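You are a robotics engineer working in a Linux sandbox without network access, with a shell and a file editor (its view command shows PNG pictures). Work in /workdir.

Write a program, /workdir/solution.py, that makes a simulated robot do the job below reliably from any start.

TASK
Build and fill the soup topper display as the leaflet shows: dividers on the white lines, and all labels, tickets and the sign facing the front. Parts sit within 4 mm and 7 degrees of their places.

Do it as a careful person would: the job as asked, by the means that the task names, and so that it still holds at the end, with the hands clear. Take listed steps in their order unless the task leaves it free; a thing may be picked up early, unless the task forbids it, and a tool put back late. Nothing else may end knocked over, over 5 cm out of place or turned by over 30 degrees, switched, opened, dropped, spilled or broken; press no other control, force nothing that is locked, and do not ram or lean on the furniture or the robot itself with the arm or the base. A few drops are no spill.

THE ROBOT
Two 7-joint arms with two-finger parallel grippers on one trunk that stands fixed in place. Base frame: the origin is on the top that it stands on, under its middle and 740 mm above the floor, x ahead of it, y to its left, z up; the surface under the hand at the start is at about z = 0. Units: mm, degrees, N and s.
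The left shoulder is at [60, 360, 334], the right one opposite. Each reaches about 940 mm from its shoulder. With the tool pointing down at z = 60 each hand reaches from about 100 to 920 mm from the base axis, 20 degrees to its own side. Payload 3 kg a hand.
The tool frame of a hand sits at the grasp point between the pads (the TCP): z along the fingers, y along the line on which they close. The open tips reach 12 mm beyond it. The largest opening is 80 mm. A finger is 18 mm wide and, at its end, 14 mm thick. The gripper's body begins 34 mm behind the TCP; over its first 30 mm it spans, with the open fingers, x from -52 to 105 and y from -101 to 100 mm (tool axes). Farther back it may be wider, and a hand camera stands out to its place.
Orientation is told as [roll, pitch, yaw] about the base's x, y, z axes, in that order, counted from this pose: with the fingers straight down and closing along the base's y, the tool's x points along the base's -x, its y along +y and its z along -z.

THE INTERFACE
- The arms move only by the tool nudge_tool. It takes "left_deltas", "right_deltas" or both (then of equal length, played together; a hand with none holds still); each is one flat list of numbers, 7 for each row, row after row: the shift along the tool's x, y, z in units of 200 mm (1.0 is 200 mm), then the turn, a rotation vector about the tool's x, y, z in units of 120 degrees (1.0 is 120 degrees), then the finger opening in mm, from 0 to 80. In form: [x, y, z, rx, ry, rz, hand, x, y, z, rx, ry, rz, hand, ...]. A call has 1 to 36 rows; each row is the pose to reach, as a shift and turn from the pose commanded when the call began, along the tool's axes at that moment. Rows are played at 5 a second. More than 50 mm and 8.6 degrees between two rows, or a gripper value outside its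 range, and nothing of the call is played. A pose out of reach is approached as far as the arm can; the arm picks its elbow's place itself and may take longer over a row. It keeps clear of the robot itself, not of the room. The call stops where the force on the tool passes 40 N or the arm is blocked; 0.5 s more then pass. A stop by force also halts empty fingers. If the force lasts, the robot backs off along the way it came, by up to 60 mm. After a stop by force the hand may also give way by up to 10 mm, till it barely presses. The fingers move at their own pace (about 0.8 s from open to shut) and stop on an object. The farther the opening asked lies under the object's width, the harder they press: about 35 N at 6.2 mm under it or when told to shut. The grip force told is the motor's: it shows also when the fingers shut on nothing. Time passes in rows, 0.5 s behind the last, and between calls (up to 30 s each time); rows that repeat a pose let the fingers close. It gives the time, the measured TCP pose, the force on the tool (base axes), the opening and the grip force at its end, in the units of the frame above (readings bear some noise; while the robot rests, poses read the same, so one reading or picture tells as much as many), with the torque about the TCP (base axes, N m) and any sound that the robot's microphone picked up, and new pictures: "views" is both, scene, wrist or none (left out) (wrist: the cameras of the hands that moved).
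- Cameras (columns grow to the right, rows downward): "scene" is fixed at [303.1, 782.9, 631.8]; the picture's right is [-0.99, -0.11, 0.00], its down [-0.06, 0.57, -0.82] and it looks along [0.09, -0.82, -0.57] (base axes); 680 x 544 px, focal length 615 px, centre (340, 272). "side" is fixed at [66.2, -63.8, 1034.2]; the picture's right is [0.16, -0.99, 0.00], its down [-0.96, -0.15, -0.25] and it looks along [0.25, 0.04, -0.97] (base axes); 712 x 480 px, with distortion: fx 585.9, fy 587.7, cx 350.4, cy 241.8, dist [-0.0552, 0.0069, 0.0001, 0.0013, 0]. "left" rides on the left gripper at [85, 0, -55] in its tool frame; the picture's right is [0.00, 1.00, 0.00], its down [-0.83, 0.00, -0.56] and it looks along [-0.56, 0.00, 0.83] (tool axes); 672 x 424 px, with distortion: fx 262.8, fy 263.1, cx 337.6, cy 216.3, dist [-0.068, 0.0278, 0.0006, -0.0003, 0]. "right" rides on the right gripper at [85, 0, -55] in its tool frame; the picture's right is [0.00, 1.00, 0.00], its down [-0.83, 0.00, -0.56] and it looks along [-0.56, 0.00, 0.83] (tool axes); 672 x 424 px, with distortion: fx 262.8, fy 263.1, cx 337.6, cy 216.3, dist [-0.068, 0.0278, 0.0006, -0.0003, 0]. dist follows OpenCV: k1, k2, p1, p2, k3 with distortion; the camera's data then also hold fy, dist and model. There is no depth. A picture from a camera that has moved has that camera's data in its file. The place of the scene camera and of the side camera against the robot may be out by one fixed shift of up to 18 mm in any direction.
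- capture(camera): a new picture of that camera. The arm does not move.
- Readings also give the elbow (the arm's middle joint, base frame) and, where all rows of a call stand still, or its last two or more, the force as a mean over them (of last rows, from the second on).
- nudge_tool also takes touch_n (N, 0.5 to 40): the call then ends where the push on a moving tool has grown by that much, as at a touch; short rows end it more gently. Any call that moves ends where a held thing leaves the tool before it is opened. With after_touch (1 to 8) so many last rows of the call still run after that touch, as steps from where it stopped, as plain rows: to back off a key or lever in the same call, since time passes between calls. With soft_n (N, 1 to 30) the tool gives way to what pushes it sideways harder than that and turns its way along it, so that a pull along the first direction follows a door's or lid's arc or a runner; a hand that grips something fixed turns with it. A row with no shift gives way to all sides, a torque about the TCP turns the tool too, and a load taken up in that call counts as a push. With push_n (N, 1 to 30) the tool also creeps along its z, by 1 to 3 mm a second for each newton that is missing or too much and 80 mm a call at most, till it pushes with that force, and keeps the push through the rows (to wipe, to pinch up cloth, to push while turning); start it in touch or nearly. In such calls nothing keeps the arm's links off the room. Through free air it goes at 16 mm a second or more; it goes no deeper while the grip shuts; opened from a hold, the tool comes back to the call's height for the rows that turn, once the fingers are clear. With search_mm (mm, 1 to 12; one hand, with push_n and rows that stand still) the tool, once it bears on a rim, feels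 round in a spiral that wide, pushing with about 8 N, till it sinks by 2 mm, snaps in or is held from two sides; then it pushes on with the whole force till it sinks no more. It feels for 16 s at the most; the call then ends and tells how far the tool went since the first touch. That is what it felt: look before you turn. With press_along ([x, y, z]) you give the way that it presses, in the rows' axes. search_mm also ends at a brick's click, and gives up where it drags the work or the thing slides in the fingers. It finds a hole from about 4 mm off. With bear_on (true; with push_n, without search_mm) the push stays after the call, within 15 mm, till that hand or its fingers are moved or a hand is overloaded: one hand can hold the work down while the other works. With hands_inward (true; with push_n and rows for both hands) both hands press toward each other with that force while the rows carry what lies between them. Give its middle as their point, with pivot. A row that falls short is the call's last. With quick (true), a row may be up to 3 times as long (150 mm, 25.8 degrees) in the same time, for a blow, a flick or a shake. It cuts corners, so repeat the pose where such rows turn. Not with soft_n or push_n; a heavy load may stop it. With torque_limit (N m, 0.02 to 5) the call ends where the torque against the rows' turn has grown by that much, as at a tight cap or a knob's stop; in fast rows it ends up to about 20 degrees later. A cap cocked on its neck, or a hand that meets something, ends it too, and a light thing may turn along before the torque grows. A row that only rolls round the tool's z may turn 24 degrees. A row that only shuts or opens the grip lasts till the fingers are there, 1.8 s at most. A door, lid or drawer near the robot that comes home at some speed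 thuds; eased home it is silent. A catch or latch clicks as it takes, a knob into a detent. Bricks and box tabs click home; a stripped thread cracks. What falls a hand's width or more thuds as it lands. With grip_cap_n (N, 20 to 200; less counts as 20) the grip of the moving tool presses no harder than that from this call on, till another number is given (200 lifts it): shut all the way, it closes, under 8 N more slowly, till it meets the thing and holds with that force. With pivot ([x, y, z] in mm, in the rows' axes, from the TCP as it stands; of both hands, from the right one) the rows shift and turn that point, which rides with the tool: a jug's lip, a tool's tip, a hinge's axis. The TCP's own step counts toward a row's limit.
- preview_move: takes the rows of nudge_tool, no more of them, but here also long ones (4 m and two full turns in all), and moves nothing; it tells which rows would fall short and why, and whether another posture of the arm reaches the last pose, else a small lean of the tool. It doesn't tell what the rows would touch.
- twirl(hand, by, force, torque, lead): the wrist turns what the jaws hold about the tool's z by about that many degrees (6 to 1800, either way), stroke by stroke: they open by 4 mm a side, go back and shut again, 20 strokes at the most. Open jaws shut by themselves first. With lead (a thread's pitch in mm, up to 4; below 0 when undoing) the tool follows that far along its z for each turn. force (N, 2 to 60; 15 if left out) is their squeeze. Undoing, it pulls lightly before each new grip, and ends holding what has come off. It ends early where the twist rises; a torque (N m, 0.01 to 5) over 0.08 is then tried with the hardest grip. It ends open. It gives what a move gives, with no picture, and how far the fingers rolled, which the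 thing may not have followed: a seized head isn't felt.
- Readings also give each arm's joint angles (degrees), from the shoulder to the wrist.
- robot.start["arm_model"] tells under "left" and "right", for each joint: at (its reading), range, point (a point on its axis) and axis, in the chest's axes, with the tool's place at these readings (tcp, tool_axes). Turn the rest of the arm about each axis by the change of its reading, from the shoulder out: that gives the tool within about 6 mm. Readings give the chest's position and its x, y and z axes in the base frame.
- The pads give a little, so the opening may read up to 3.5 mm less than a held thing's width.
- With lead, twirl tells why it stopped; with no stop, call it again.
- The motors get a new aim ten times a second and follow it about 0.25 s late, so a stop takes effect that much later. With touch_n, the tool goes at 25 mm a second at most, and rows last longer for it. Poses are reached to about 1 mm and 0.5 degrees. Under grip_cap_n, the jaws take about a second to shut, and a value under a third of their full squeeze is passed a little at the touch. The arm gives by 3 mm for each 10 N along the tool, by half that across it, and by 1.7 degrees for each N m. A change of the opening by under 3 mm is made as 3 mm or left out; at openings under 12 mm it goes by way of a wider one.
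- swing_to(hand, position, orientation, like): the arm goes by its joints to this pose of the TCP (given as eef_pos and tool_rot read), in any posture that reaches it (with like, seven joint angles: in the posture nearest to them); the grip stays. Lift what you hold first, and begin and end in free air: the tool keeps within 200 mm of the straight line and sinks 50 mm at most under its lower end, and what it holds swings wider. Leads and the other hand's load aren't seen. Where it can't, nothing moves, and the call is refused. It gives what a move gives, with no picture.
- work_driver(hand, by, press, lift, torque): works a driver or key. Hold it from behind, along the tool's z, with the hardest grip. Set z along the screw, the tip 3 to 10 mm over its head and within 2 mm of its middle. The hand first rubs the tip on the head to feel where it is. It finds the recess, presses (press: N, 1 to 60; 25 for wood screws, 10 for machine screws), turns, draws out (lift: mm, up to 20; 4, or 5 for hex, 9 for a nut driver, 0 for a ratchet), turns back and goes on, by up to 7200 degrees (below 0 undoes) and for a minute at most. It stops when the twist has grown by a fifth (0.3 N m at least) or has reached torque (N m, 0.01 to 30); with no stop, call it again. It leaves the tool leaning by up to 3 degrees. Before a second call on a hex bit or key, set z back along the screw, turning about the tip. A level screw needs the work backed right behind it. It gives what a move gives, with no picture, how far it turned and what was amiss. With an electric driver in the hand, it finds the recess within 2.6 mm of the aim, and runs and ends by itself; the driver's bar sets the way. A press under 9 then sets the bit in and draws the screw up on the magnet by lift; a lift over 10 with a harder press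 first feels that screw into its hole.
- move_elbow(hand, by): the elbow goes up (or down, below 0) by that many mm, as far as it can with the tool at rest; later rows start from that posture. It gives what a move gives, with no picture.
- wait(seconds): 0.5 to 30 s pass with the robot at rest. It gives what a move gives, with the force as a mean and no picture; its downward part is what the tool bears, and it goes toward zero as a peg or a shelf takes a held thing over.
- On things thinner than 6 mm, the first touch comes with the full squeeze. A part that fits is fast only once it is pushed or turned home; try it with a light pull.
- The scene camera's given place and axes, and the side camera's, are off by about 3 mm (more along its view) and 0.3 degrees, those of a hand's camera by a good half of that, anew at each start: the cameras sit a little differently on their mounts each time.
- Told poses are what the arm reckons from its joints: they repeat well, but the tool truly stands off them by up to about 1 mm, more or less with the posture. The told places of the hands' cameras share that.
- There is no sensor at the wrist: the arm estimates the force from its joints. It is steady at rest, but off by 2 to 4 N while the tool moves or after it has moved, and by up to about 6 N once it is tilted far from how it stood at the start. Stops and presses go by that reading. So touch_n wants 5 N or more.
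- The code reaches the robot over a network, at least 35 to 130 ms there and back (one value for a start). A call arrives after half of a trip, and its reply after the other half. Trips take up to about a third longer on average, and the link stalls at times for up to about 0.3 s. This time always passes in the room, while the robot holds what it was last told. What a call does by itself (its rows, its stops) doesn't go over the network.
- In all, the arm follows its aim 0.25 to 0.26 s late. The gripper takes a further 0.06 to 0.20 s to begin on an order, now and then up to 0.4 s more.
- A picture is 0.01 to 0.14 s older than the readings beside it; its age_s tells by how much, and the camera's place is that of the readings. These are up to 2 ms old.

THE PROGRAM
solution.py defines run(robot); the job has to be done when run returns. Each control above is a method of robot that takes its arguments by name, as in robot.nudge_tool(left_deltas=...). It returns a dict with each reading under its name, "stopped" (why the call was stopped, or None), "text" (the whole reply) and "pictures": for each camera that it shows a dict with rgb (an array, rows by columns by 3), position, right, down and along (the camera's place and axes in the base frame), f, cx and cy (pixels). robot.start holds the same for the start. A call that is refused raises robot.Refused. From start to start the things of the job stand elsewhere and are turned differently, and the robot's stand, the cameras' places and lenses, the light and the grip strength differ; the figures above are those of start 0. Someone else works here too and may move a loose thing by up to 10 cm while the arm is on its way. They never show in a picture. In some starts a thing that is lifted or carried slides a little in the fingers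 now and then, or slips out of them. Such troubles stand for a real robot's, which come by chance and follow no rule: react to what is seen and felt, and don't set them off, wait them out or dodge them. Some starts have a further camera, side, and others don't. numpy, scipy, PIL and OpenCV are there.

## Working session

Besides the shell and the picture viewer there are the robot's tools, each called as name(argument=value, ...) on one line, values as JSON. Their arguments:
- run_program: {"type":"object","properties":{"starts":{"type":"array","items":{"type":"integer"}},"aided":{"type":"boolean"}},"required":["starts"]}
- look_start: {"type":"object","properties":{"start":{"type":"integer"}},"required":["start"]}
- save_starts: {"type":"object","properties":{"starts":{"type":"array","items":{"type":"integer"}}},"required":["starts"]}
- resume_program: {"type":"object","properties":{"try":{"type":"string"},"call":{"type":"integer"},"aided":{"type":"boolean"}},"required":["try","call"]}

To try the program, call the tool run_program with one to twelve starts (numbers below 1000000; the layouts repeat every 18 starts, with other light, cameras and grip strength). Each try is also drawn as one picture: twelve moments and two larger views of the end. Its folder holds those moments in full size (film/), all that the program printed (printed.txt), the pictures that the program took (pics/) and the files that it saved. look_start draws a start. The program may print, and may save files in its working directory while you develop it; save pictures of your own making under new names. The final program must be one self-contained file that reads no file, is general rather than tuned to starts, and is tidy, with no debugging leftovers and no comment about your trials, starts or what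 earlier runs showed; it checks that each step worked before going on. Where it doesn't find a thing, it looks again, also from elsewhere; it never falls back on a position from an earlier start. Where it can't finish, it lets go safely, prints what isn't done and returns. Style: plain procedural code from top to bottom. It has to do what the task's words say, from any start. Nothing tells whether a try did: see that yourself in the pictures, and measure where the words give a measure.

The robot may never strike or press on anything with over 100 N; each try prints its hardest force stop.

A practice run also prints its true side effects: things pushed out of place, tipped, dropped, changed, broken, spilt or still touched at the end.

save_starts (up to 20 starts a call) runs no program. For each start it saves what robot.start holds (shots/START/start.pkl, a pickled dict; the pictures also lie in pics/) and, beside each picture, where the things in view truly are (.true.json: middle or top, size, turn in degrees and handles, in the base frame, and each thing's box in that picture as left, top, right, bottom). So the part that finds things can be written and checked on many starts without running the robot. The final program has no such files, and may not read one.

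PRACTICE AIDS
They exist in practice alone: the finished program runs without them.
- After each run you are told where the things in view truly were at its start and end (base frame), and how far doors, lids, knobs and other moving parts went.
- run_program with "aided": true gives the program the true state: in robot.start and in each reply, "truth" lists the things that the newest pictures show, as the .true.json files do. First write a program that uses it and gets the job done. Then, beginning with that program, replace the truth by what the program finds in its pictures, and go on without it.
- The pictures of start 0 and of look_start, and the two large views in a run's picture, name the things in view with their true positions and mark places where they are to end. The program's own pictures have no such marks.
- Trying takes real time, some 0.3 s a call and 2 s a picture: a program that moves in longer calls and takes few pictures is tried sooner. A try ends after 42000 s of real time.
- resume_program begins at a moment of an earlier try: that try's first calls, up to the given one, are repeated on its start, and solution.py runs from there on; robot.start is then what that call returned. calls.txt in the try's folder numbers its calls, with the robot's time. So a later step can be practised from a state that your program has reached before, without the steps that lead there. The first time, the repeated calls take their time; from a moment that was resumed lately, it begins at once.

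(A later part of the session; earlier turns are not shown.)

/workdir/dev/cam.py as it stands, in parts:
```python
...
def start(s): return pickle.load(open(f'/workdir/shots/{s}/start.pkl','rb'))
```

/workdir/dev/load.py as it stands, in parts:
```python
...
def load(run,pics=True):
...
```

```bash
cd /workdir && cat dev/p6_find.py dev/p7_plan.py
```

```text
# ---------------------------------------------------------------- finding the things

SURVEY = {"left": [(430, 280, 400, 0, 30, 0), (420, 190, 380, 0, 10, -90)],
          "right": [(430, -280, 400, 0, 30, 0), (420, -200, 380, 0, 15, 90), (450, -250, 370, 0, 10, 170)]}
SECOND_SURVEY = {"left": [(480, 200, 420, 0, 20, -140), (430, 120, 420, 0, 35, -30)],
                 "right": [(430, -120, 420, 0, 35, 30), (430, -300, 400, 0, 20, -70)]}


def bench(cell):
    """Least and most x and y of the bench that the base stands on."""
    x, y = cell.bench_middle
    return (max(x + FRONT_EDGE, 0), x + BACK_WALL), (y + RIGHT_WALL, y + LEFT_EDGE)


def around(cell, pose, reach):
    return [(max(low, middle - reach), min(high, middle + reach))
            for middle, (low, high) in zip(pose[:2, 3], bench(cell))]


def first_look(cell, stations):
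    """Pictures from high above, taken before anything is known of the bench."""
    views = []
    for hand in SIDE:
        for station in stations[hand]:
            if move(cell, hand, [np.array(station, float)]):
                views.append(look(cell, hand))
        move(cell, hand, [np.array([450, 340 * SIDE[hand], 420, 0, 0, 0], float)])
    return views


def fit_base(cell, views, guess, spread=STANDING):
    pose, support = fit(cell, views, cell.base, guess, spread, reaches=(3, 2, 1.5))
    if support < 0.55:
        plate = new_thing("plate", PLATE)
        known, cell.base.pose = cell.base.pose, None
        rough = fit(cell, views, plate, guess, STANDING, reaches=(14, 9, 5, 3))[0]
        cell.base.pose = known
        return max((pose, support), fit(cell, views, cell.base, rough, spread, reaches=(3, 2, 1.5)),
                   key=lambda pair: pair[1])
    return pose, support


def find_base(cell, views):
    plate = new_thing("plate", PLATE)
    rough = search(cell, views, plate, ((120, 700), (-400, 400)), count=3)
    if rough is None or colour_match(cell, views, plate, rough)[0] < 0.6:
        return None
    turns = [rough @ frame(angles=(0, 0, turn)) for turn in (0, 90, 180, 270)]
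    return max((fit_base(cell, views, turn) for turn in turns), key=lambda pair: pair[1])[0]


def find_block(cell, views):
    rough = search(cell, views, cell.block, bench(cell), count=2)
    if rough is None or colour_match(cell, views, cell.block, rough)[0] < 0.6:
        return None
    pose = fit(cell, views, cell.block, rough, STANDING, reaches=(10, 6, 4, 2.5, 2))[0]
    ways = [pose, pose @ frame(angles=(0, 0, 180))]
    if cell.block.last_pose is not None:
        return min(ways, key=lambda way: gap(way, cell.block.last_pose)[1])
    sign = new_thing("sign", SIGN)
    return max(ways, key=lambda way: colour_match(cell, views, sign, way @ frame((STAND_X, 0, BLOCK_TOP)))[0])


def find_leaflet(cell, views):
    rough = search(cell, views, cell.leaflet, bench(cell), count=3)
    if rough is None or colour_match(cell, views, cell.leaflet, rough)[0] < 0.6:
        return None
    return fit(cell, views, cell.leaflet, rough, STANDING, reaches=(20, 14, 8, 4, 3))[0]


def find_loose(cell, views, thing, region):
    pose = search(cell, views, thing, region, count=3)
    if pose is None:
        return None
    match, seen = colour_match(cell, views, thing, pose)
    log("  found", thing.name, pose[:3, 3], yaw(pose), "match", round(match, 2), int(seen))  #dev
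    if match < 0.55 or seen < 80:
        return None
    thing.views = list(views)
    return fit(cell, views, thing, pose, STANDING, reaches=(3, 2, 2))[0]


def find_all(cell, views):
    """Look in the pictures for whatever is lost; True if nothing is any more."""
    for thing, finder in ((cell.base, find_base), (cell.leaflet, find_leaflet), (cell.block, find_block)):
        if thing.pose is None:
            pose = finder(cell, views)
            if pose is None:
                return False
            put(cell, thing, pose)
            log("  found", thing.name, pose[:3, 3], yaw(pose))  #dev
        if cell.bench_middle is None:
            cell.bench_middle = cell.base.pose[:2, 3].copy()
    if not cell.stocked:
        stock_block(cell, views)
    for thing in cell.things:
        if thing.pose is None:
            pose = find_loose(cell, views, thing, bench(cell))
            if pose is not None:
                put(cell, thing, pose)
    return all(thing.pose is not None for thing in cell.things)


def stock_block(cell, views):
    """Note the parts that stand in the block's holders; the tickets are told by their colours."""
    parts = [(new_thing("divider", DIVIDER), frame((0, y, BLOCK_TOP))) for y in RAILS]
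    parts.append((new_thing("sign", SIGN), frame((STAND_X, 0, BLOCK_TOP))))
    tickets = [new_thing(colour + " ticket", kind) for colour, kind in TICKETS.items()]
    holders = [frame((HOLDER_X, y, BLOCK_TOP)) for y in HOLDERS]
    matches = [[colour_match(cell, views, ticket, cell.block.pose @ holder)[0] for holder in holders]
               for ticket in tickets]
    parts += [(tickets[i], holders[j]) for i, j in zip(*linear_sum_assignment(matches, maximize=True))]
    log("  tickets", np.round(matches, 2).tolist())  #dev
    for thing, place in parts:
        thing.on, thing.place = cell.block, place
        put(cell, thing, cell.block.pose @ place)
        cell.things.append(thing)
    cell.stocked = True


def calibrate(cell, hand):
    """Find how the hand's camera truly sits, from pictures of the base taken all round it."""
    park(cell, OTHER[hand])
    shots = []
    for turn, pitch, height in ((-40, 0, 200), (20, 25, 190), (90, 0, 185), (160, 15, 200), (200, 0, 190)):
        station = np.array([*cell.base.pose[:2, 3], height, 0, pitch, -SIDE[hand] * turn])
        station[:2] += (25 - 2.5 * pitch) * unit(tool_at(station)[:2, 0])
        try:
            travel(cell, hand, station)
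        except Setback:
            continue
        view = look(cell, hand)
        pose, support = fit_base(cell, [view], cell.base.pose, (8, 8, 8, 1, 1, 2))
        log("  calibration view", pose[:3, 3], round(support, 2))  #dev
        if support > 0.45:
            edges = outline(cell, view, cell.base, pose)
            shots.append((view, edges[:, :3], *find_edges(view, edges, pose, 1.5)))

    def errors(state):
        correction, pose = frame(state[:3], state[3:6]), cell.base.pose @ frame(state[6:9], state[9:12])
        slack = state[12:].reshape(-1, 3)  # the arm stands a little off its told pose in each picture
        parts = [((project(view, apply(pose, points) + off, view.told @ correction) - pixels) * normal).sum(1) * weight
                 for (view, points, pixels, normal, weight), off in zip(shots, slack)]
        priors = np.array([0.1] * 3 + [1.0] * 3 + [0.02, 0.02, 0.3, 3, 3, 0.1] + [1.5] * slack.size)
        return np.concatenate(parts + [state * priors])

    if len(shots) >= 3:
        state = least_squares(errors, np.zeros(12 + 3 * len(shots)), loss="soft_l1", f_scale=0.5, max_nfev=30).x
        cell.correction[hand] = frame(state[:3], state[3:6])
        put(cell, cell.base, cell.base.pose @ frame(state[6:9], state[9:12]))
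        log("  calibrated", hand, np.round(state[:6], 2).tolist(), cell.base.pose[:3, 3], state[12:])  #dev
    cell.calibrated[hand] = True


def survey(cell):
    """Look over the bench from above until all that is lost is found again."""
    views = []
    for stations in (SURVEY, SECOND_SURVEY):
        for hand in sorted(SIDE, key=cell.parked.get):
            park(cell, OTHER[hand])
            for station in stations[hand]:
                try:
                    travel(cell, hand, station)
                except Setback:
                    continue
                views.append(look(cell, hand))
                check_around(cell, views[-1])
            if find_all(cell, views):
                return
    raise Setback("not found: " + ", ".join(thing.name for thing in cell.things if thing.pose is None))


def lose(thing):
    thing.pose, thing.on, thing.place, thing.hand, thing.views = None, None, None, None, []


def check_around(cell, view, *but):
    """Notice loose things that are no longer where they were; True if all are."""
    unchanged = True
    for thing in others(cell, *but):
        if thing.kind.grips and thing.on is None and thing.hand is None:
            match, seen = colour_match(cell, [view], thing, thing.pose)
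            if match < 0.5 and seen > 300:
                log("  not there any more:", thing.name, thing.pose[:3, 3], round(match, 2), int(seen))  #dev
                lose(thing)
                unchanged = False
    return unchanged


def seat_spread(thing):
    """How a thing can be off its seat: along its slot, and leaning across it."""
    if thing.kind is DIVIDER:
        return (10, 0.7, 0.7, 2.5, 0.3, 0.7)
    if thing.kind in PRODUCTS.values():
        return (4, 3, 0.7, 0.5, 0.5, 10)
    return (0.7, 1.5, 0.7, 0.3, 3, 1.5)


def locate_carrier(cell, view, carrier):
    if carrier is cell.base:
        pose, support = fit_base(cell, [view], carrier.pose, (10, 10, 2, 0.3, 0.3, 5))
    else:
        pose, support = fit(cell, [view], carrier, carrier.pose, (10, 10, 1, 0.2, 0.2, 5))
    log("   ", carrier.name, pose[:3, 3], round(yaw(pose), 2), "support", round(support, 2))  #dev
    if support < 0.3:
        carrier.pose = None
        raise Setback("the " + carrier.name + " is not where it was")
    put(cell, carrier, pose)


def locate(cell, view, thing):
    """Measure a thing that stands close before the camera."""
    if thing.on is not None:
        locate_carrier(cell, view, thing.on)
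        guess = thing.on.pose @ thing.place
        pose, support = fit(cell, [view], thing, guess, seat_spread(thing), guess, (8, 5, 3, 2, 1.5))
    else:
        if colour_match(cell, [view], thing, thing.pose)[0] < 0.5:
            thing.views = []
        thing.views = thing.views[-8:] + [view]
        images = votes(cell, thing.views, thing, apply(thing.pose, thing.kind.middle))
        guess = best_turn(thing.views, images, thing.kind, thing.pose)[1]
        pose, support = fit(cell, [view], thing, guess, STANDING)
    log("   ", thing.name, pose[:3, 3], yaw(pose), "support", round(support, 2), err(cell, thing, pose))  #dev
    if support < 0.35:
        lose(thing)
        raise Setback("the " + thing.name + " is not where it was")
    put(cell, thing, pose)


def locate_load(cell, view, thing):
    """Measure how a thing sits in the fingers."""
    spread = (5, 0.6, 5, 1.5, 5, 15) if thing.kind is BOTTLE else (4, 0.5, 4, 0.4, 4, 0.4)
    guess = view.tool @ thing.in_tool
    pose, support = fit(cell, [view], thing, guess, spread, view.tool)
    if support < 0.6:
        if thing.kind is not DIVIDER:
            images = votes(cell, [view], thing, guess[:3, 3])
            guess = climb([view], images, thing.kind, guess, view.tool, (4, 0, 4, 0, 4, 0))[1]
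        again = fit(cell, [view], thing, guess, spread, view.tool, (14, 8, 4, 2.5, 1.5, 1.5))
        pose, support = max((pose, support), again, key=lambda pair: pair[1])
    in_tool = np.linalg.inv(view.tool) @ pose
    log("    held", thing.name, "support", round(support, 2), "change", vec(in_tool @ np.linalg.inv(thing.in_tool)), err(cell, thing, pose))  #dev
    if support < 0.25:
        raise Setback("the " + thing.name + " cannot be seen in the fingers")
    thing.in_tool = in_tool
    put(cell, thing, pose)
# ---------------------------------------------------------------- choosing a hand and a grip

def straightened(pose):
    """The pose without its small lean: whichever axis is nearest to the vertical becomes vertical."""
    axis = np.argmax(np.abs(pose[2, :3]))
    new = pose.copy()
    lean = np.cross(pose[:3, axis] * np.sign(pose[2, axis]), (0, 0, 1))
    new[:3, :3] = Rotation.from_rotvec(lean).as_matrix() @ pose[:3, :3]
    return new


def strain(cell, hand, tool):
    """How awkward a tool pose is for an arm; infinite where it is not worth trying."""
    pitch = np.degrees(np.arctan2(tool[2, 0], -tool[2, 2]))
    if abs(tool[2, 1]) > 0.2 or not -32 < pitch < 62:
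        return np.inf
    out = apply(tool, (0, 0, -190)) - cell.shoulder[hand]
    near, far = np.linalg.norm(out[:2]), np.linalg.norm(out)
    bearing = np.degrees(np.arctan2(out[1], out[0]))
    roll = abs(station_of(cell, hand, tool)[5] - bearing + SIDE[hand] * 45)
    if near < 245 or far > 790 or roll > 172:
        return np.inf
    return max(pitch, -2 * pitch) * 0.7 + max(0, 295 - near) + max(0, far - 700) * 0.4 + max(0, roll - 140)


def free_height(scene, kind, pose):
    """How far a thing has to go straight up from a pose to be clear of all around it."""
    return next((height for height in range(12, 160, 3) if load_room(scene, kind, raised(pose, height)) > 3.5), None)


def way_in(cell, hand, tool, height):
    """The stations by which the hand comes to a tool pose: drawn back, straight above it, and there."""
    above = raised(tool, height)
    return [station_of(cell, hand, pose) for pose in (above @ frame((0, 0, -max(10, 65 - height))), above, tool)]


def room_along(cell, scene, hand, stations, opening):
    return np.min([hand_room(cell, scene, hand, tool_at(station), opening)
                   for station in [stations[-1], *between(stations, 12, 7)]], 0)


def candidates(cell, things, goals):
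    """Every hand and grip that might take one of the things to one of the goals, the easiest first."""
    found = []
    for thing in things:
        pose = straightened(thing.pose)
        for grip in thing.kind.grips:
            take = pose @ grip.pose
            for hand in SIDE:
                cost = strain(cell, hand, take) + grip.cost + 15 * (hand != cell.working)
                for goal, extra in goals if cost < np.inf else ():
                    leave = goal @ grip.pose
                    total = cost + extra + strain(cell, hand, leave) + 5 * (leave[0, 0] + 1)
                    if total < np.inf:
                        found.append(SimpleNamespace(thing=thing, hand=hand, grip=grip, goal=goal, cost=total))
    return sorted(found, key=lambda plan: plan.cost)


def lay_out(cell, plan):
    """Work out a plan's ways in and out, and what stands in them."""
    thing, grip, hand = plan.thing, plan.grip, plan.hand
    pose, rest = straightened(thing.pose), obstacles(cell, thing)
    plan.lift, plan.drop = free_height(rest, thing.kind, pose), free_height(rest, thing.kind, plan.goal)
    plan.blockers, plan.room = [None], -1
    if plan.lift and plan.drop:
        plan.take = way_in(cell, hand, pose @ grip.pose, plan.lift)
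        plan.leave = way_in(cell, hand, plan.goal @ grip.pose, plan.drop)
        room = np.minimum(room_along(cell, rest, hand, plan.take, grip.width + grip.spare),
                          room_along(cell, rest, hand, plan.leave, grip.width + RELEASE))
        alone = (thing.kind.cloud - grip.pose[:3, 3]) @ grip.pose[:3, :3]
        if box_distance(alone, hand_bounds(grip.width + grip.spare)).min() > 2:
            plan.blockers = [[*rest.things, None][k] for k in np.flatnonzero(room < 0)]
            plan.room = room.min()


def workable(cell, plan):
    """Whether the arm can do the whole of a plan from where it is."""
    hand, grip = plan.hand, plan.grip
    load = (plan.thing.kind, np.linalg.inv(grip.pose))
    carry = route(cell, obstacles(cell, plan.thing), hand, plan.take[0], plan.leave[0], grip.width, load)
    if carry is None:
        return False
    take_over(cell, hand)
    come = route(cell, obstacles(cell), hand, station_now(cell, hand), plan.take[0], grip.width + grip.spare)
    return come is not None and in_reach(cell, hand, come + plan.take[1:] + plan.take[:1] + carry + plan.leave[1:])


def take_over(cell, hand):
    park(cell, OTHER[hand])
    cell.working = hand


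def choose(cell, things, goals):
    """The best plan that can be done now, else None, and the loose things that spoil the best other one."""
    clear, blockers, tried = [], None, 0
    plans = candidates(cell, things, goals)[:250]
    for k, plan in enumerate(plans):
        lay_out(cell, plan)
        if not plan.blockers:
            plan.cost += 2 * max(0, 6 - plan.room)
            clear.append(plan)
        elif blockers is None and all(one and one.kind in PRODUCTS.values() and one.on is None
                                      for one in plan.blockers):
            blockers = plan.blockers
        clear.sort(key=lambda one: one.cost)
        while clear and tried < 30 and (k + 1 == len(plans) or clear[0].cost <= plans[k + 1].cost):
            best, tried = clear.pop(0), tried + 1
            log("  try", best.thing.name, best.hand, best.take[2], best.leave[2], "cost", best.cost, "room", best.room)  #dev
            if workable(cell, best):
                return best, None
    return None, blockers


def free_spots(cell, thing):
    """Poses on the open bench where a product may wait, each with its cost."""
    (_, back), (right, left) = bench(cell)
    spots = grid(np.arange(180, back - 130, 25), np.arange(right + 130, left - 130, 25))
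    scene = obstacles(cell, thing)
    room = cKDTree(scene.points[scene.points[:, 2] < 200, :2]).query(spots)[0]
    from_base = np.abs((spots - cell.base.pose[:2, 3]) @ cell.base.pose[:2, :2])
    feet = np.array([np.linalg.norm(spots - shoulder[:2], axis=1) for shoulder in cell.shoulder.values()])
    costs = np.linalg.norm(spots - thing.pose[:2, 3], axis=1) / 15 + np.maximum(0, 115 - room)
    costs += np.maximum(0, 310 - feet.min(0)) / 3
    costs[(room < 55) | ((from_base[:, 0] < 235) & (from_base[:, 1] < 215))] = np.inf
    chosen = []
    while len(chosen) < 4 and costs.min() < np.inf:
        best = np.argmin(costs)
        chosen += [(frame((*spots[best], 0), (0, 0, turn)), costs[best] + abs(turn) / 8)
                   for turn in range(-135, 181, 45)]
        costs[np.linalg.norm(spots - spots[best], axis=1) < 70] = np.inf
    return chosen
```

```bash
cd /workdir && cat dev/p8_do.py dev/rec.py dev/build.py dev/off.py dev/load.py
```

```text
# ---------------------------------------------------------------- picking up and setting down

RELEASE = 9.0  # how much wider than a thing the fingers open to let it go
RETRIES = ((0, 0), (0, 0), (0, 1), (0, -1), (1, 0), (-1, 0), (1, 1), (-1, -1), (1, -1), (-1, 1))


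def lower(cell, hand, tool, step):
    """Go down to a tool pose, and stop at a touch; gives how far above it the hand ends."""
    move(cell, hand, [station_of(cell, hand, tool, cell.readings[hand + "_joint angles"][6])], step, touch_n=7)
    return tool_now(cell, hand)[2, 3] - tool[2, 3]


def go(cell, hand, *tools, step=25):
    """A short straight move through tool poses."""
    joint = cell.readings[hand + "_joint angles"][6]
    if not move(cell, hand, [station_of(cell, hand, tool, joint) for tool in tools], step):
        raise Setback("the " + hand + " hand was stopped")


def still_holds(cell, thing):
    width = cell.readings[thing.hand + "_grip_width"]
    return max(0.6, thing.grip.width - 5) < width < thing.grip.width + 3


def pick_up(cell, plan):
    """Grip and lift a thing as planned; False if a closer look calls for a new plan."""
    thing, hand, grip = plan.thing, plan.hand, plan.grip
    cell.opening[hand] = min(80.0, grip.width + grip.spare)
    travel(cell, hand, plan.take[0])
    view, planned = look(cell, hand), straightened(thing.pose)
    locate(cell, view, thing)
    shift, turn = gap(planned, straightened(thing.pose))
    lay_out(cell, plan)
    if not check_around(cell, view, thing) or shift > 15 or turn > 20 or plan.blockers:
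        log("  new plan needed", shift, turn, [one and one.name for one in plan.blockers])  #dev
        return False
    back, above, there = [tool_at(station) for station in plan.take]
    if shift > 3 or turn > 5:
        go(cell, hand, back)
    go(cell, hand, raised(there, 26) if plan.lift < 26 and there[2, 2] < -0.99 else above)
    if lower(cell, hand, there, 4) > 3:
        go(cell, hand, above, back)
        raise Setback("the fingers met something above the " + thing.name)
    set_fingers(cell, hand, 0, grip_cap_n=thing.kind.squeeze)
    thing.in_tool = np.linalg.inv(tool_now(cell, hand)) @ straightened(thing.pose)
    thing.in_tool[1, 3] = np.linalg.inv(grip.pose)[1, 3]
    thing.hand, thing.grip = hand, grip
    log("  gripped", cell.readings[hand + "_grip_width"], cell.readings[hand + "_grasp_force"], cell.readings[hand + "_ft_force"])  #dev
    if not still_holds(cell, thing):
        thing.hand = None
        set_fingers(cell, hand, grip.width + grip.spare)
        go(cell, hand, above, back)
        raise Setback("the fingers missed the " + thing.name)
    thing.on, thing.place, thing.views = None, None, []
    go(cell, hand, raised(tool_now(cell, hand), plan.lift), step=8)
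    go(cell, hand, back)
    locate_load(cell, look(cell, hand), thing)
    return True


def set_down(cell, thing, carrier, place):
    """Set the held thing on its seat, which is given in the carrier's frame, and let it go."""
    hand = thing.hand

    def seat():
        return (place if carrier is None else carrier.pose @ place) @ np.linalg.inv(thing.in_tool)

    scene = obstacles(cell)
    height = free_height(scene, thing.kind, seat() @ thing.in_tool)
    stations = height and way_in(cell, hand, seat(), height)
    if not height or room_along(cell, scene, hand, stations, thing.grip.width + RELEASE).min() < -3:
        raise Setback("there is no room to set the " + thing.name + " down")
    travel(cell, hand, stations[0])
    go(cell, hand, raised(seat(), height))
    product = thing.kind in PRODUCTS.values()
    for dx, dy in RETRIES:
        for _ in range(4):
            view = look(cell, hand)
            if carrier is not None:
                locate_carrier(cell, view, carrier)
            locate_load(cell, view, thing)
            aim = frame((0.8 * dx, 0.8 * dy, 0)) @ seat()
            shift, turn = gap(raised(aim, height), tool_now(cell, hand))
            log("    off aim", vec(np.linalg.inv(tool_now(cell, hand)) @ raised(aim, height)))  #dev
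            if shift < 1.5 and turn < 0.8:
                break
            go(cell, hand, raised(aim, height + 4), raised(aim, height), step=6)
        move(cell, hand, [station_of(cell, hand, raised(aim, height - 1.5), cell.readings[hand + "_joint angles"][6])])
        short = lower(cell, hand, raised(aim, -1.5), 3 if product else 1.5) - 1.5
        log("  lowered: short", short, "lateral", (tool_now(cell, hand) - aim)[:2, 3], cell.readings[hand + "_ft_force"], cell.readings[hand + "_grip_width"])  #dev
        if not still_holds(cell, thing):
            raise Setback("the " + thing.name + " left the fingers")
        if short < 3:
            break
        go(cell, hand, raised(aim, height + 4), raised(aim, height), step=6)
    else:
        raise Setback("the " + thing.name + " does not go into its seat")
    set_fingers(cell, hand, thing.grip.width + RELEASE)
    thing.hand, thing.on, thing.place = None, carrier, None if carrier is None else place
    put(cell, thing, place if carrier is None else carrier.pose @ place)
    above = raised(tool_now(cell, hand), 24)
    go(cell, hand, above, step=8)
    go(cell, hand, above @ frame((0, 0, -40)))
    locate(cell, look(cell, hand), thing)


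def misfit(cell, thing):
    """How far a thing on the base is from its place, in mm and degrees."""
    centre = frame(thing.kind.middle)
    return gap(thing.pose @ centre, cell.base.pose @ thing.place @ centre)


def bring(cell, things, carrier, places):
    """Take one of the things to one of the places; gives the thing, or None and what is in the way."""
    for _ in range(5):
        if any(thing.pose is None for thing in cell.things):
            survey(cell)
        goals = [(place if carrier is None else carrier.pose @ place, cost) for place, cost in places]
        plan, blockers = choose(cell, things, goals)
        if plan is None:
            return None, blockers
        if not cell.calibrated[plan.hand]:
            calibrate(cell, plan.hand)
        place = places[next(k for k, (goal, _) in enumerate(goals) if goal is plan.goal)][0]
        if pick_up(cell, plan):
            set_down(cell, plan.thing, carrier, place)
            return plan.thing, None
    raise Setback("no steady view of the " + things[0].name)


def put_aside(cell, thing, depth=0):
    """Stand a product on a free spot of the bench."""
    log("aside:", thing.name, thing.pose[:3, 3])  #dev
    moved, blockers = bring(cell, [thing], None, free_spots(cell, thing))
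    if moved is None and blockers and depth < 2:
        put_aside(cell, blockers[0], depth + 1)
    elif moved is None:
        raise Setback("the " + thing.name + " cannot be taken up")


# ---------------------------------------------------------------- the job

def leaflet_steps():
    """What goes where on the base, in the leaflet's order."""
    steps = [("divider", frame((0, y, FLOOR))) for y in LINES]
    steps += [(colour + " ticket", frame((TICKET_X, LANES[colour], FLOOR))) for colour in ("yellow", "green", "red")]
    steps += [(name, frame((x, LANES[kind.colour], FLOOR)))
              for name, kind in PRODUCTS.items() for x in (PRODUCT_X, -PRODUCT_X)]
    return steps + [("sign", frame((SIGN_X, 0, FLOOR)))]


def occupant(cell, name, place):
    return next((thing for thing in cell.things if thing.name == name and thing.on is cell.base
                 and gap(thing.place, place)[0] < 10), None)


def do_step(cell, name, place):
    """One move towards having a thing of that name in its place."""
    there = occupant(cell, name, place)
    things = [there] if there else [thing for thing in cell.things if thing.name == name and not is_placed(cell, thing)]
    places = [(place, 0)] + [(place @ frame(angles=(0, 0, 180)), 0)] * (name == "divider")
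    moved, blockers = bring(cell, things, cell.base, places)
    if moved:
        return
    if blockers:
        put_aside(cell, blockers[0])
    elif name in PRODUCTS:
        put_aside(cell, things[0])
    else:
        spare = [(frame((TICKET_X, y, FLOOR)), 0) for y in LANES.values() if "ticket" in name
                 and not any(thing.on is cell.base and gap(thing.place, frame((TICKET_X, y, FLOOR)))[0] < 5
                             for thing in cell.things)]
        if not spare or not bring(cell, things, cell.base, spare)[0]:
            raise Setback("the " + name + " cannot be reached")


def is_placed(cell, thing):
    return any(occupant(cell, name, place) is thing for name, place in leaflet_steps())


def is_done(cell, name, place):
    thing = occupant(cell, name, place)
    if thing is None or thing.pose is None or cell.base.pose is None:
        return False
    shift, turn = misfit(cell, thing)
    log("  misfit", name, shift, turn)  #dev
    return shift < 3 and turn < 5


def recover(cell):
    """After a setback: empty the hands safely and draw them up."""
    for hand in SIDE:
        thing = held_by(cell, hand)
        if thing is not None:
            set_fingers(cell, hand, thing.grip.width + RELEASE)
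            lose(thing)
        if not cell.parked[hand]:
            move(cell, hand, [station_now(cell, hand) + (0, 0, 60, 0, 0, 0)], 15)


def new_cell(robot):
    start = robot.start
    cell = SimpleNamespace(robot=robot, readings=start, bench_middle=None, stocked=False, working="right",
                           opening=dict.fromkeys(SIDE, 80.0), parked=dict.fromkeys(SIDE, False),
                           calibrated=dict.fromkeys(SIDE, False), correction=dict.fromkeys(SIDE, np.eye(4)),
                           grey={}, mount={}, shoulder={})
    cell.base, cell.block = new_thing("base", BASE), new_thing("block", BLOCK)
    cell.leaflet = new_thing("leaflet", LEAFLET)
    cell.things = [cell.base, cell.block, cell.leaflet, new_thing("mast", MAST, np.eye(4))]
    cell.things += [new_thing(name, kind) for name, kind in PRODUCTS.items() for _ in range(2)]
    for hand in SIDE:
        cell.mount[hand] = np.linalg.inv(tool_now(cell, hand)) @ told_camera(start["pictures"][hand])
        cell.shoulder[hand] = np.add(start["chest position"], start["arm_model"][hand]["point"][0])
        cell.things.append(new_thing("arm foot", ARM_FOOT, frame((*cell.shoulder[hand][:2], 0))))
    return cell


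def run(robot):
    cell = new_cell(robot)
    views = first_look(cell, SURVEY)
    if not find_all(cell, views):
        views += first_look(cell, SECOND_SURVEY)
        if not find_all(cell, views):
            print("Not done: nothing is built; not found:", *(t.name for t in cell.things if t.pose is None))
            return
    steps = leaflet_steps()
    for k, (name, place) in enumerate(steps):
        log("STEP", name, place[:2, 3], cell.readings["time_s"])  #dev
        for _ in range(5):
            try:
                do_step(cell, name, place)
            except Setback as setback:
                log("SETBACK", setback)  #dev
                recover(cell)
            if is_done(cell, name, place):
                break
        else:
            print("Not done:", ", ".join(name for name, _ in steps[k:]))
            break
    for hand in sorted(SIDE, key=cell.parked.get):
        park(cell, hand)
# development only: records every call of a try
import pickle as _pickle, time as _time
class _Rec:
    def __init__(s, robot):
        s._r=robot; s.start=robot.start; s.Refused=robot.Refused; s._f=open('rec.pkl','wb'); s.n=0; s.truth=robot.start.get('truth'); s._put('start',{},robot.start)
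    def _put(s,name,kw,r):
        if isinstance(r,dict) and r.get('pictures'):
            r=dict(r); r['pictures']={k:{**p,'rgb':cv2.imencode('.png',p['rgb'],[cv2.IMWRITE_PNG_COMPRESSION,1])[1]} for k,p in r['pictures'].items()}
        _pickle.dump((name,kw,r),s._f); s._f.flush()
    def __getattr__(s,name):
        def call(**kw):
            try: r=getattr(s._r,name)(**kw)
            except s.Refused as e:
                s._put(name,kw,'refused: '+str(e)); log('REFUSED',name,str(e)[:200]); raise
            s.n+=1
            if r.get('truth'): s.truth=r['truth']
            s._put(name,kw,r)
            if r.get('stopped'): log('   stop:',r['stopped'][:150])
            for l in r['text'].split('\n'):
                if name!='preview_move' and ('reach' in l or 'hear' in l or 'sound' in l.lower()): log('   text:',l[:200])
            return r
        return call
_log=[None,None]
def log(*a):
    if _log[0] is None: _log[0]=open('log.txt','w')
    a=[np.round(x,1).tolist() if isinstance(x,(np.ndarray,float)) else x for x in a]
    print('[%d]'%(_log[1].n if _log[1] else 0),*a,file=_log[0],flush=True)
_run=run
def run(robot):
    import traceback
    _log[1]=_Rec(robot); t=_time.process_time()
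    try: _run(_log[1])
    except Exception:
        log(traceback.format_exc()); print(traceback.format_exc()[-400:])
    log('cpu',_time.process_time()-t)
def yaw(p): return float(np.degrees(np.arctan2(p[1,0],p[0,0])))
def vec(T): return np.r_[T[:3,3],Rotation.from_matrix(T[:3,:3]).as_rotvec(degrees=True)]
def err(cell,thing,pose):
    T=getattr(cell.robot,'truth',None) or []; w=thing.name.split(); c=apply(pose,thing.kind.middle)
    T=[t for t in T if w[0] in t['name'] and w[-1] in t['name']]
    if not T: return ''
    t=min(T,key=lambda t:np.linalg.norm(t['centre']-c)); d=wrap(yaw(pose)-t['yaw']-90)
    if thing.kind is DIVIDER: d=wrap(2*d)/2
    return 'ERR %s %.1f tilt %.1f/%s'%(np.round(c-t['centre'],1).tolist(),d,np.degrees(np.arccos(min(1,pose[2,2]))),t['tilt'])
import glob,sys
src='\n\n'.join(open(f).read() for f in sorted(glob.glob('/workdir/dev/p[0-9]_*.py')))
if 'final' in sys.argv: src='\n'.join(l for l in src.split('\n') if not l.rstrip().endswith('#dev'))
else: src+='\n\n'+open('/workdir/dev/rec.py').read()
open('/workdir/solution.py','w').write(src); compile(src,'solution.py','exec'); print(len(src.split('\n')),'lines')
import sys,time; sys.path.insert(0,'/workdir/dev')
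import glob as _g
for _f in sorted(_g.glob('/workdir/dev/p[0-9]_*.py')): exec(compile(open(_f).read(),_f,'exec'))
from load import load
from cam import truth
def mkcell(start):
    cell=SimpleNamespace(readings=start,grey={},correction={h:np.eye(4) for h in SIDE},mount={},opening={'left':80,'right':80},shoulder={'left':np.array([60,360,334.]),'right':np.array([60,-360,334.])})
    for h in SIDE: cell.mount[h]=np.linalg.inv(tool_now(cell,h))@told_camera(start['pictures'][h])
    cell.base,cell.block,cell.leaflet=new_thing('base',BASE),new_thing('block',BLOCK),new_thing('leaflet',LEAFLET)
    cell.things=[cell.base,cell.block,cell.leaflet,new_thing('mast',MAST,np.eye(4))]+[new_thing('foot',ARM_FOOT,frame((60,y,0))) for y in (360,-360)]
    return cell
def views_of(cell,R):
    V=[]
    for n,kw,r in R:
        if n=='capture': V.append(make_view(cell,kw['camera'],r['pictures'][kw['camera']])); V[-1].truth=r.get('truth')
        elif isinstance(r,dict) and 'left_eef_pos' in r: cell.readings=r
    return V
def yaw(p): return float(np.degrees(np.arctan2(p[1,0],p[0,0])))
def draw(cell,v,things=None,z=2,allc=False):
    im=cv2.resize(np.clip((v.rgb*v.gain)[...,::-1]*125,0,255).astype(np.uint8),None,fx=z,fy=z,interpolation=cv2.INTER_CUBIC)
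    for t in things or others(cell):
        P=t.kind.cloud if t.kind.colour is None else outline(cell,v,t,t.pose)[:,:3]
        for a in project(v,apply(t.pose,P)):
            if abs(a).max()<2000: cv2.circle(im,tuple(np.int32(((a+.5)*z-.5)*16)),12,(255,255,0),-1,cv2.LINE_AA,4)
    return im[::-1,::-1]
import pickle, cv2, glob
def load(run,pics=True):
    if not run.startswith('/'): run=glob.glob('/workdir/runs/'+run)[0]
    f=open(run+'/rec.pkl','rb'); out=[]
    while True:
        try: n,kw,r=pickle.load(f)
        except (EOFError,pickle.UnpicklingError): return out
        if pics and isinstance(r,dict):
            for p in (r.get('pictures') or {}).values(): p['rgb']=cv2.imdecode(p['rgb'],1)
        out.append((n,kw,r))
```

```bash
cd /workdir && python3 dev/build.py && python3 - <<'E'
import pickle
s=pickle.load(open('shots/0/start.pkl','rb'))
print(s.keys())
print(s['arm_model']['left'].keys() if isinstance(s['arm_model']['left'],dict) else s['arm_model']['left'])
print(s['arm_model']['left'])
E
```

```text
1415 lines
dict_keys(['stopped', 'text', 'time_s', 'left_eef_pos', 'left_tool_rot', 'left_ft_force', 'left_ft_torque', 'left_grip_width', 'left_grasp_force', 'left_joint angles', 'left_elbow', 'right_eef_pos', 'right_tool_rot', 'right_ft_force', 'right_ft_torque', 'right_grip_width', 'right_grasp_force', 'right_joint angles', 'right_elbow', 'chest position', 'chest axes', 'pictures', 'arm_model'])
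dict_keys(['at', 'range', 'point', 'axis', 'slides', 'tcp', 'tool_axes'])
{'at': [3.04, -3.68, 1.7, 122.2, 0.12, 61.44, 4.66], 'range': [[-164.0, 164.0], [-99.0, 99.0], [-164.0, 164.0], [6.0, 174.0], [-164.0, 164.0], [-33.0, 179.0], [-209.0, 119.0]], 'point': [[60.0, 360.0, 0.0], [60.0, 360.0, 0.0], [39.8, 361.1, 315.4], [121.8, 354.3, 320.7], [497.3, 323.3, 209.8], [497.3, 323.3, 209.8], [585.1, 316.1, 102.8]], 'axis': [[0.0, 0.0, -1.0], [0.0531, 0.9986, 0.0], [0.0641, -0.0034, -0.9979], [0.0827, 0.9966, 0.0019], [-0.8757, 0.0718, 0.4775], [0.0817, 0.9967, 0.0001], [-0.0006, 0.0, 1.0]], 'slides': [False, False, False, False, False, False, False], 'tcp': [585.1, 316.1, 2.8], 'tool_axes': [[-1.0, 0.0005, -0.0006], [0.0005, 1.0, 0.0], [0.0006, 0.0, -1.0]]}
```

run_program(starts=[0,7], aided=true)

```text
start 0: the program ran to its end; ended at 315 s after 206 calls; force stops 0; side effects: none; picture: runs/008_start0/film.png
truly, at the start (base frame, mm): lane divider middle [386.0, 326.0, 29.0], turned -103.0 degrees; lane divider middle [376.0, 285.0, 29.0], turned -103.0 degrees; lane divider middle [366.0, 245.0, 29.0], turned -103.0 degrees; lane divider middle [356.0, 204.0, 29.0], turned -103.0 degrees; header sign middle [469.0, 242.0, 83.0], turned -103.0 degrees; herb salt carton middle [168.0, -29.0, 31.0], turned -150.0 degrees; herb salt carton middle [475.0, -167.0, 31.0], turned 131.0 degrees; green price ticket middle [276.0, 288.0, 30.0], turned -103.0 degrees; crouton carton middle [248.0, -295.0, 46.0], turned 62.0 degrees; crouton carton middle [300.0, -197.0, 46.0], turned 105.0 degrees; yellow price ticket middle [290.0, 349.0, 30.0], turned -103.0 degrees; chili oil bottle middle [573.0, -309.0, 53.0], turned 93.0 degrees; chili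 oil bottle middle [113.0, -164.0, 53.0], turned 137.0 degrees; red price ticket middle [261.0, 227.0, 30.0], turned -103.0 degrees; leaflet middle [632.0, 41.0, 133.0], turned -91.0 degrees; parts block middle [371.0, 265.0, 18.0], turned -103.0 degrees
truly, at the end (base frame, mm): lane divider middle [369.0, 80.0, 31.0], turned -90.0 degrees; lane divider middle [368.0, 32.0, 31.0], turned -90.0 degrees; lane divider middle [368.0, -28.0, 31.0], turned -90.0 degrees; lane divider middle [367.0, -64.0, 31.0], turned -90.0 degrees; header sign middle [469.0, 242.0, 83.0], turned -103.0 degrees; herb salt carton middle [168.0, -29.0, 31.0], turned -150.0 degrees; herb salt carton middle [475.0, -167.0, 31.0], turned 131.0 degrees; green price ticket middle [276.0, 288.0, 30.0], turned -103.0 degrees; crouton carton middle [248.0, -295.0, 46.0], turned 62.0 degrees; crouton carton middle [300.0, -197.0, 46.0], turned 105.0 degrees; yellow price ticket middle [290.0, 350.0, 30.0], turned -103.0 degrees; chili oil bottle middle [573.0, -309.0, 53.0], turned 93.0 degrees; chili oil bottle middle [113.0, -164.0, 53.0], turned 137.0 degrees; red price ticket middle [261.0, 227.0, 30.0], turned -103.0 degrees; drying board middle [248.0, 800.0, 20.0], turned -90.0 degrees
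Not done: divider, yellow ticket, green ticket, red ticket, herb carton, herb carton, crouton carton, crouton carton, chili bottle, chili bottle, sign

start 7: the program ran to its end; ended at 310 s after 189 calls; force stops 0; side effects: none; picture: runs/008_start7/film.png
truly, at the start (base frame, mm): lane divider middle [414.0, 301.0, 29.0], turned -103.0 degrees; lane divider middle [404.0, 260.0, 29.0], turned -103.0 degrees; lane divider middle [395.0, 219.0, 29.0], turned -103.0 degrees; lane divider middle [386.0, 178.0, 29.0], turned -103.0 degrees; header sign middle [497.0, 217.0, 83.0], turned -103.0 degrees; herb salt carton middle [544.0, -177.0, 31.0], turned -97.0 degrees; herb salt carton middle [213.0, -276.0, 31.0], turned 73.0 degrees; green price ticket middle [304.0, 261.0, 30.0], turned -103.0 degrees; crouton carton middle [246.0, -68.0, 46.0], turned -108.0 degrees; crouton carton middle [313.0, -281.0, 46.0], turned 171.0 degrees; yellow price ticket middle [318.0, 323.0, 30.0], turned -103.0 degrees; chili oil bottle middle [460.0, -260.0, 53.0], turned 49.0 degrees; chili oil bottle middle [314.0, -168.0, 53.0], turned -114.0 degrees; red price ticket middle [290.0, 200.0, 30.0], turned -103.0 degrees; leaflet middle [667.0, 87.0, 133.0], turned -88.0 degrees; parts block middle [400.0, 239.0, 18.0], turned -103.0 degrees
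truly, at the end (base frame, mm): lane divider middle [418.0, 80.0, 31.0], turned -90.0 degrees; lane divider middle [418.0, 32.0, 31.0], turned -90.0 degrees; lane divider middle [418.0, -28.0, 31.0], turned -90.0 degrees; lane divider middle [418.0, -64.0, 31.0], turned -90.0 degrees; header sign middle [498.0, 218.0, 83.0], turned -103.0 degrees; herb salt carton middle [544.0, -177.0, 31.0], turned -97.0 degrees; herb salt carton middle [213.0, -276.0, 31.0], turned 73.0 degrees; green price ticket middle [304.0, 262.0, 30.0], turned -103.0 degrees; crouton carton middle [246.0, -68.0, 46.0], turned -108.0 degrees; crouton carton middle [313.0, -281.0, 46.0], turned 171.0 degrees; yellow price ticket middle [318.0, 324.0, 30.0], turned -103.0 degrees; chili oil bottle middle [460.0, -260.0, 53.0], turned 49.0 degrees; chili oil bottle middle [314.0, -168.0, 53.0], turned -114.0 degrees; red price ticket middle [290.0, 201.0, 30.0], turned -103.0 degrees; drying board middle [298.0, 800.0, 20.0], turned -90.0 degrees
Not done: divider, yellow ticket, green ticket, red ticket, herb carton, herb carton, crouton carton, crouton carton, chili bottle, chili bottle, sign
```

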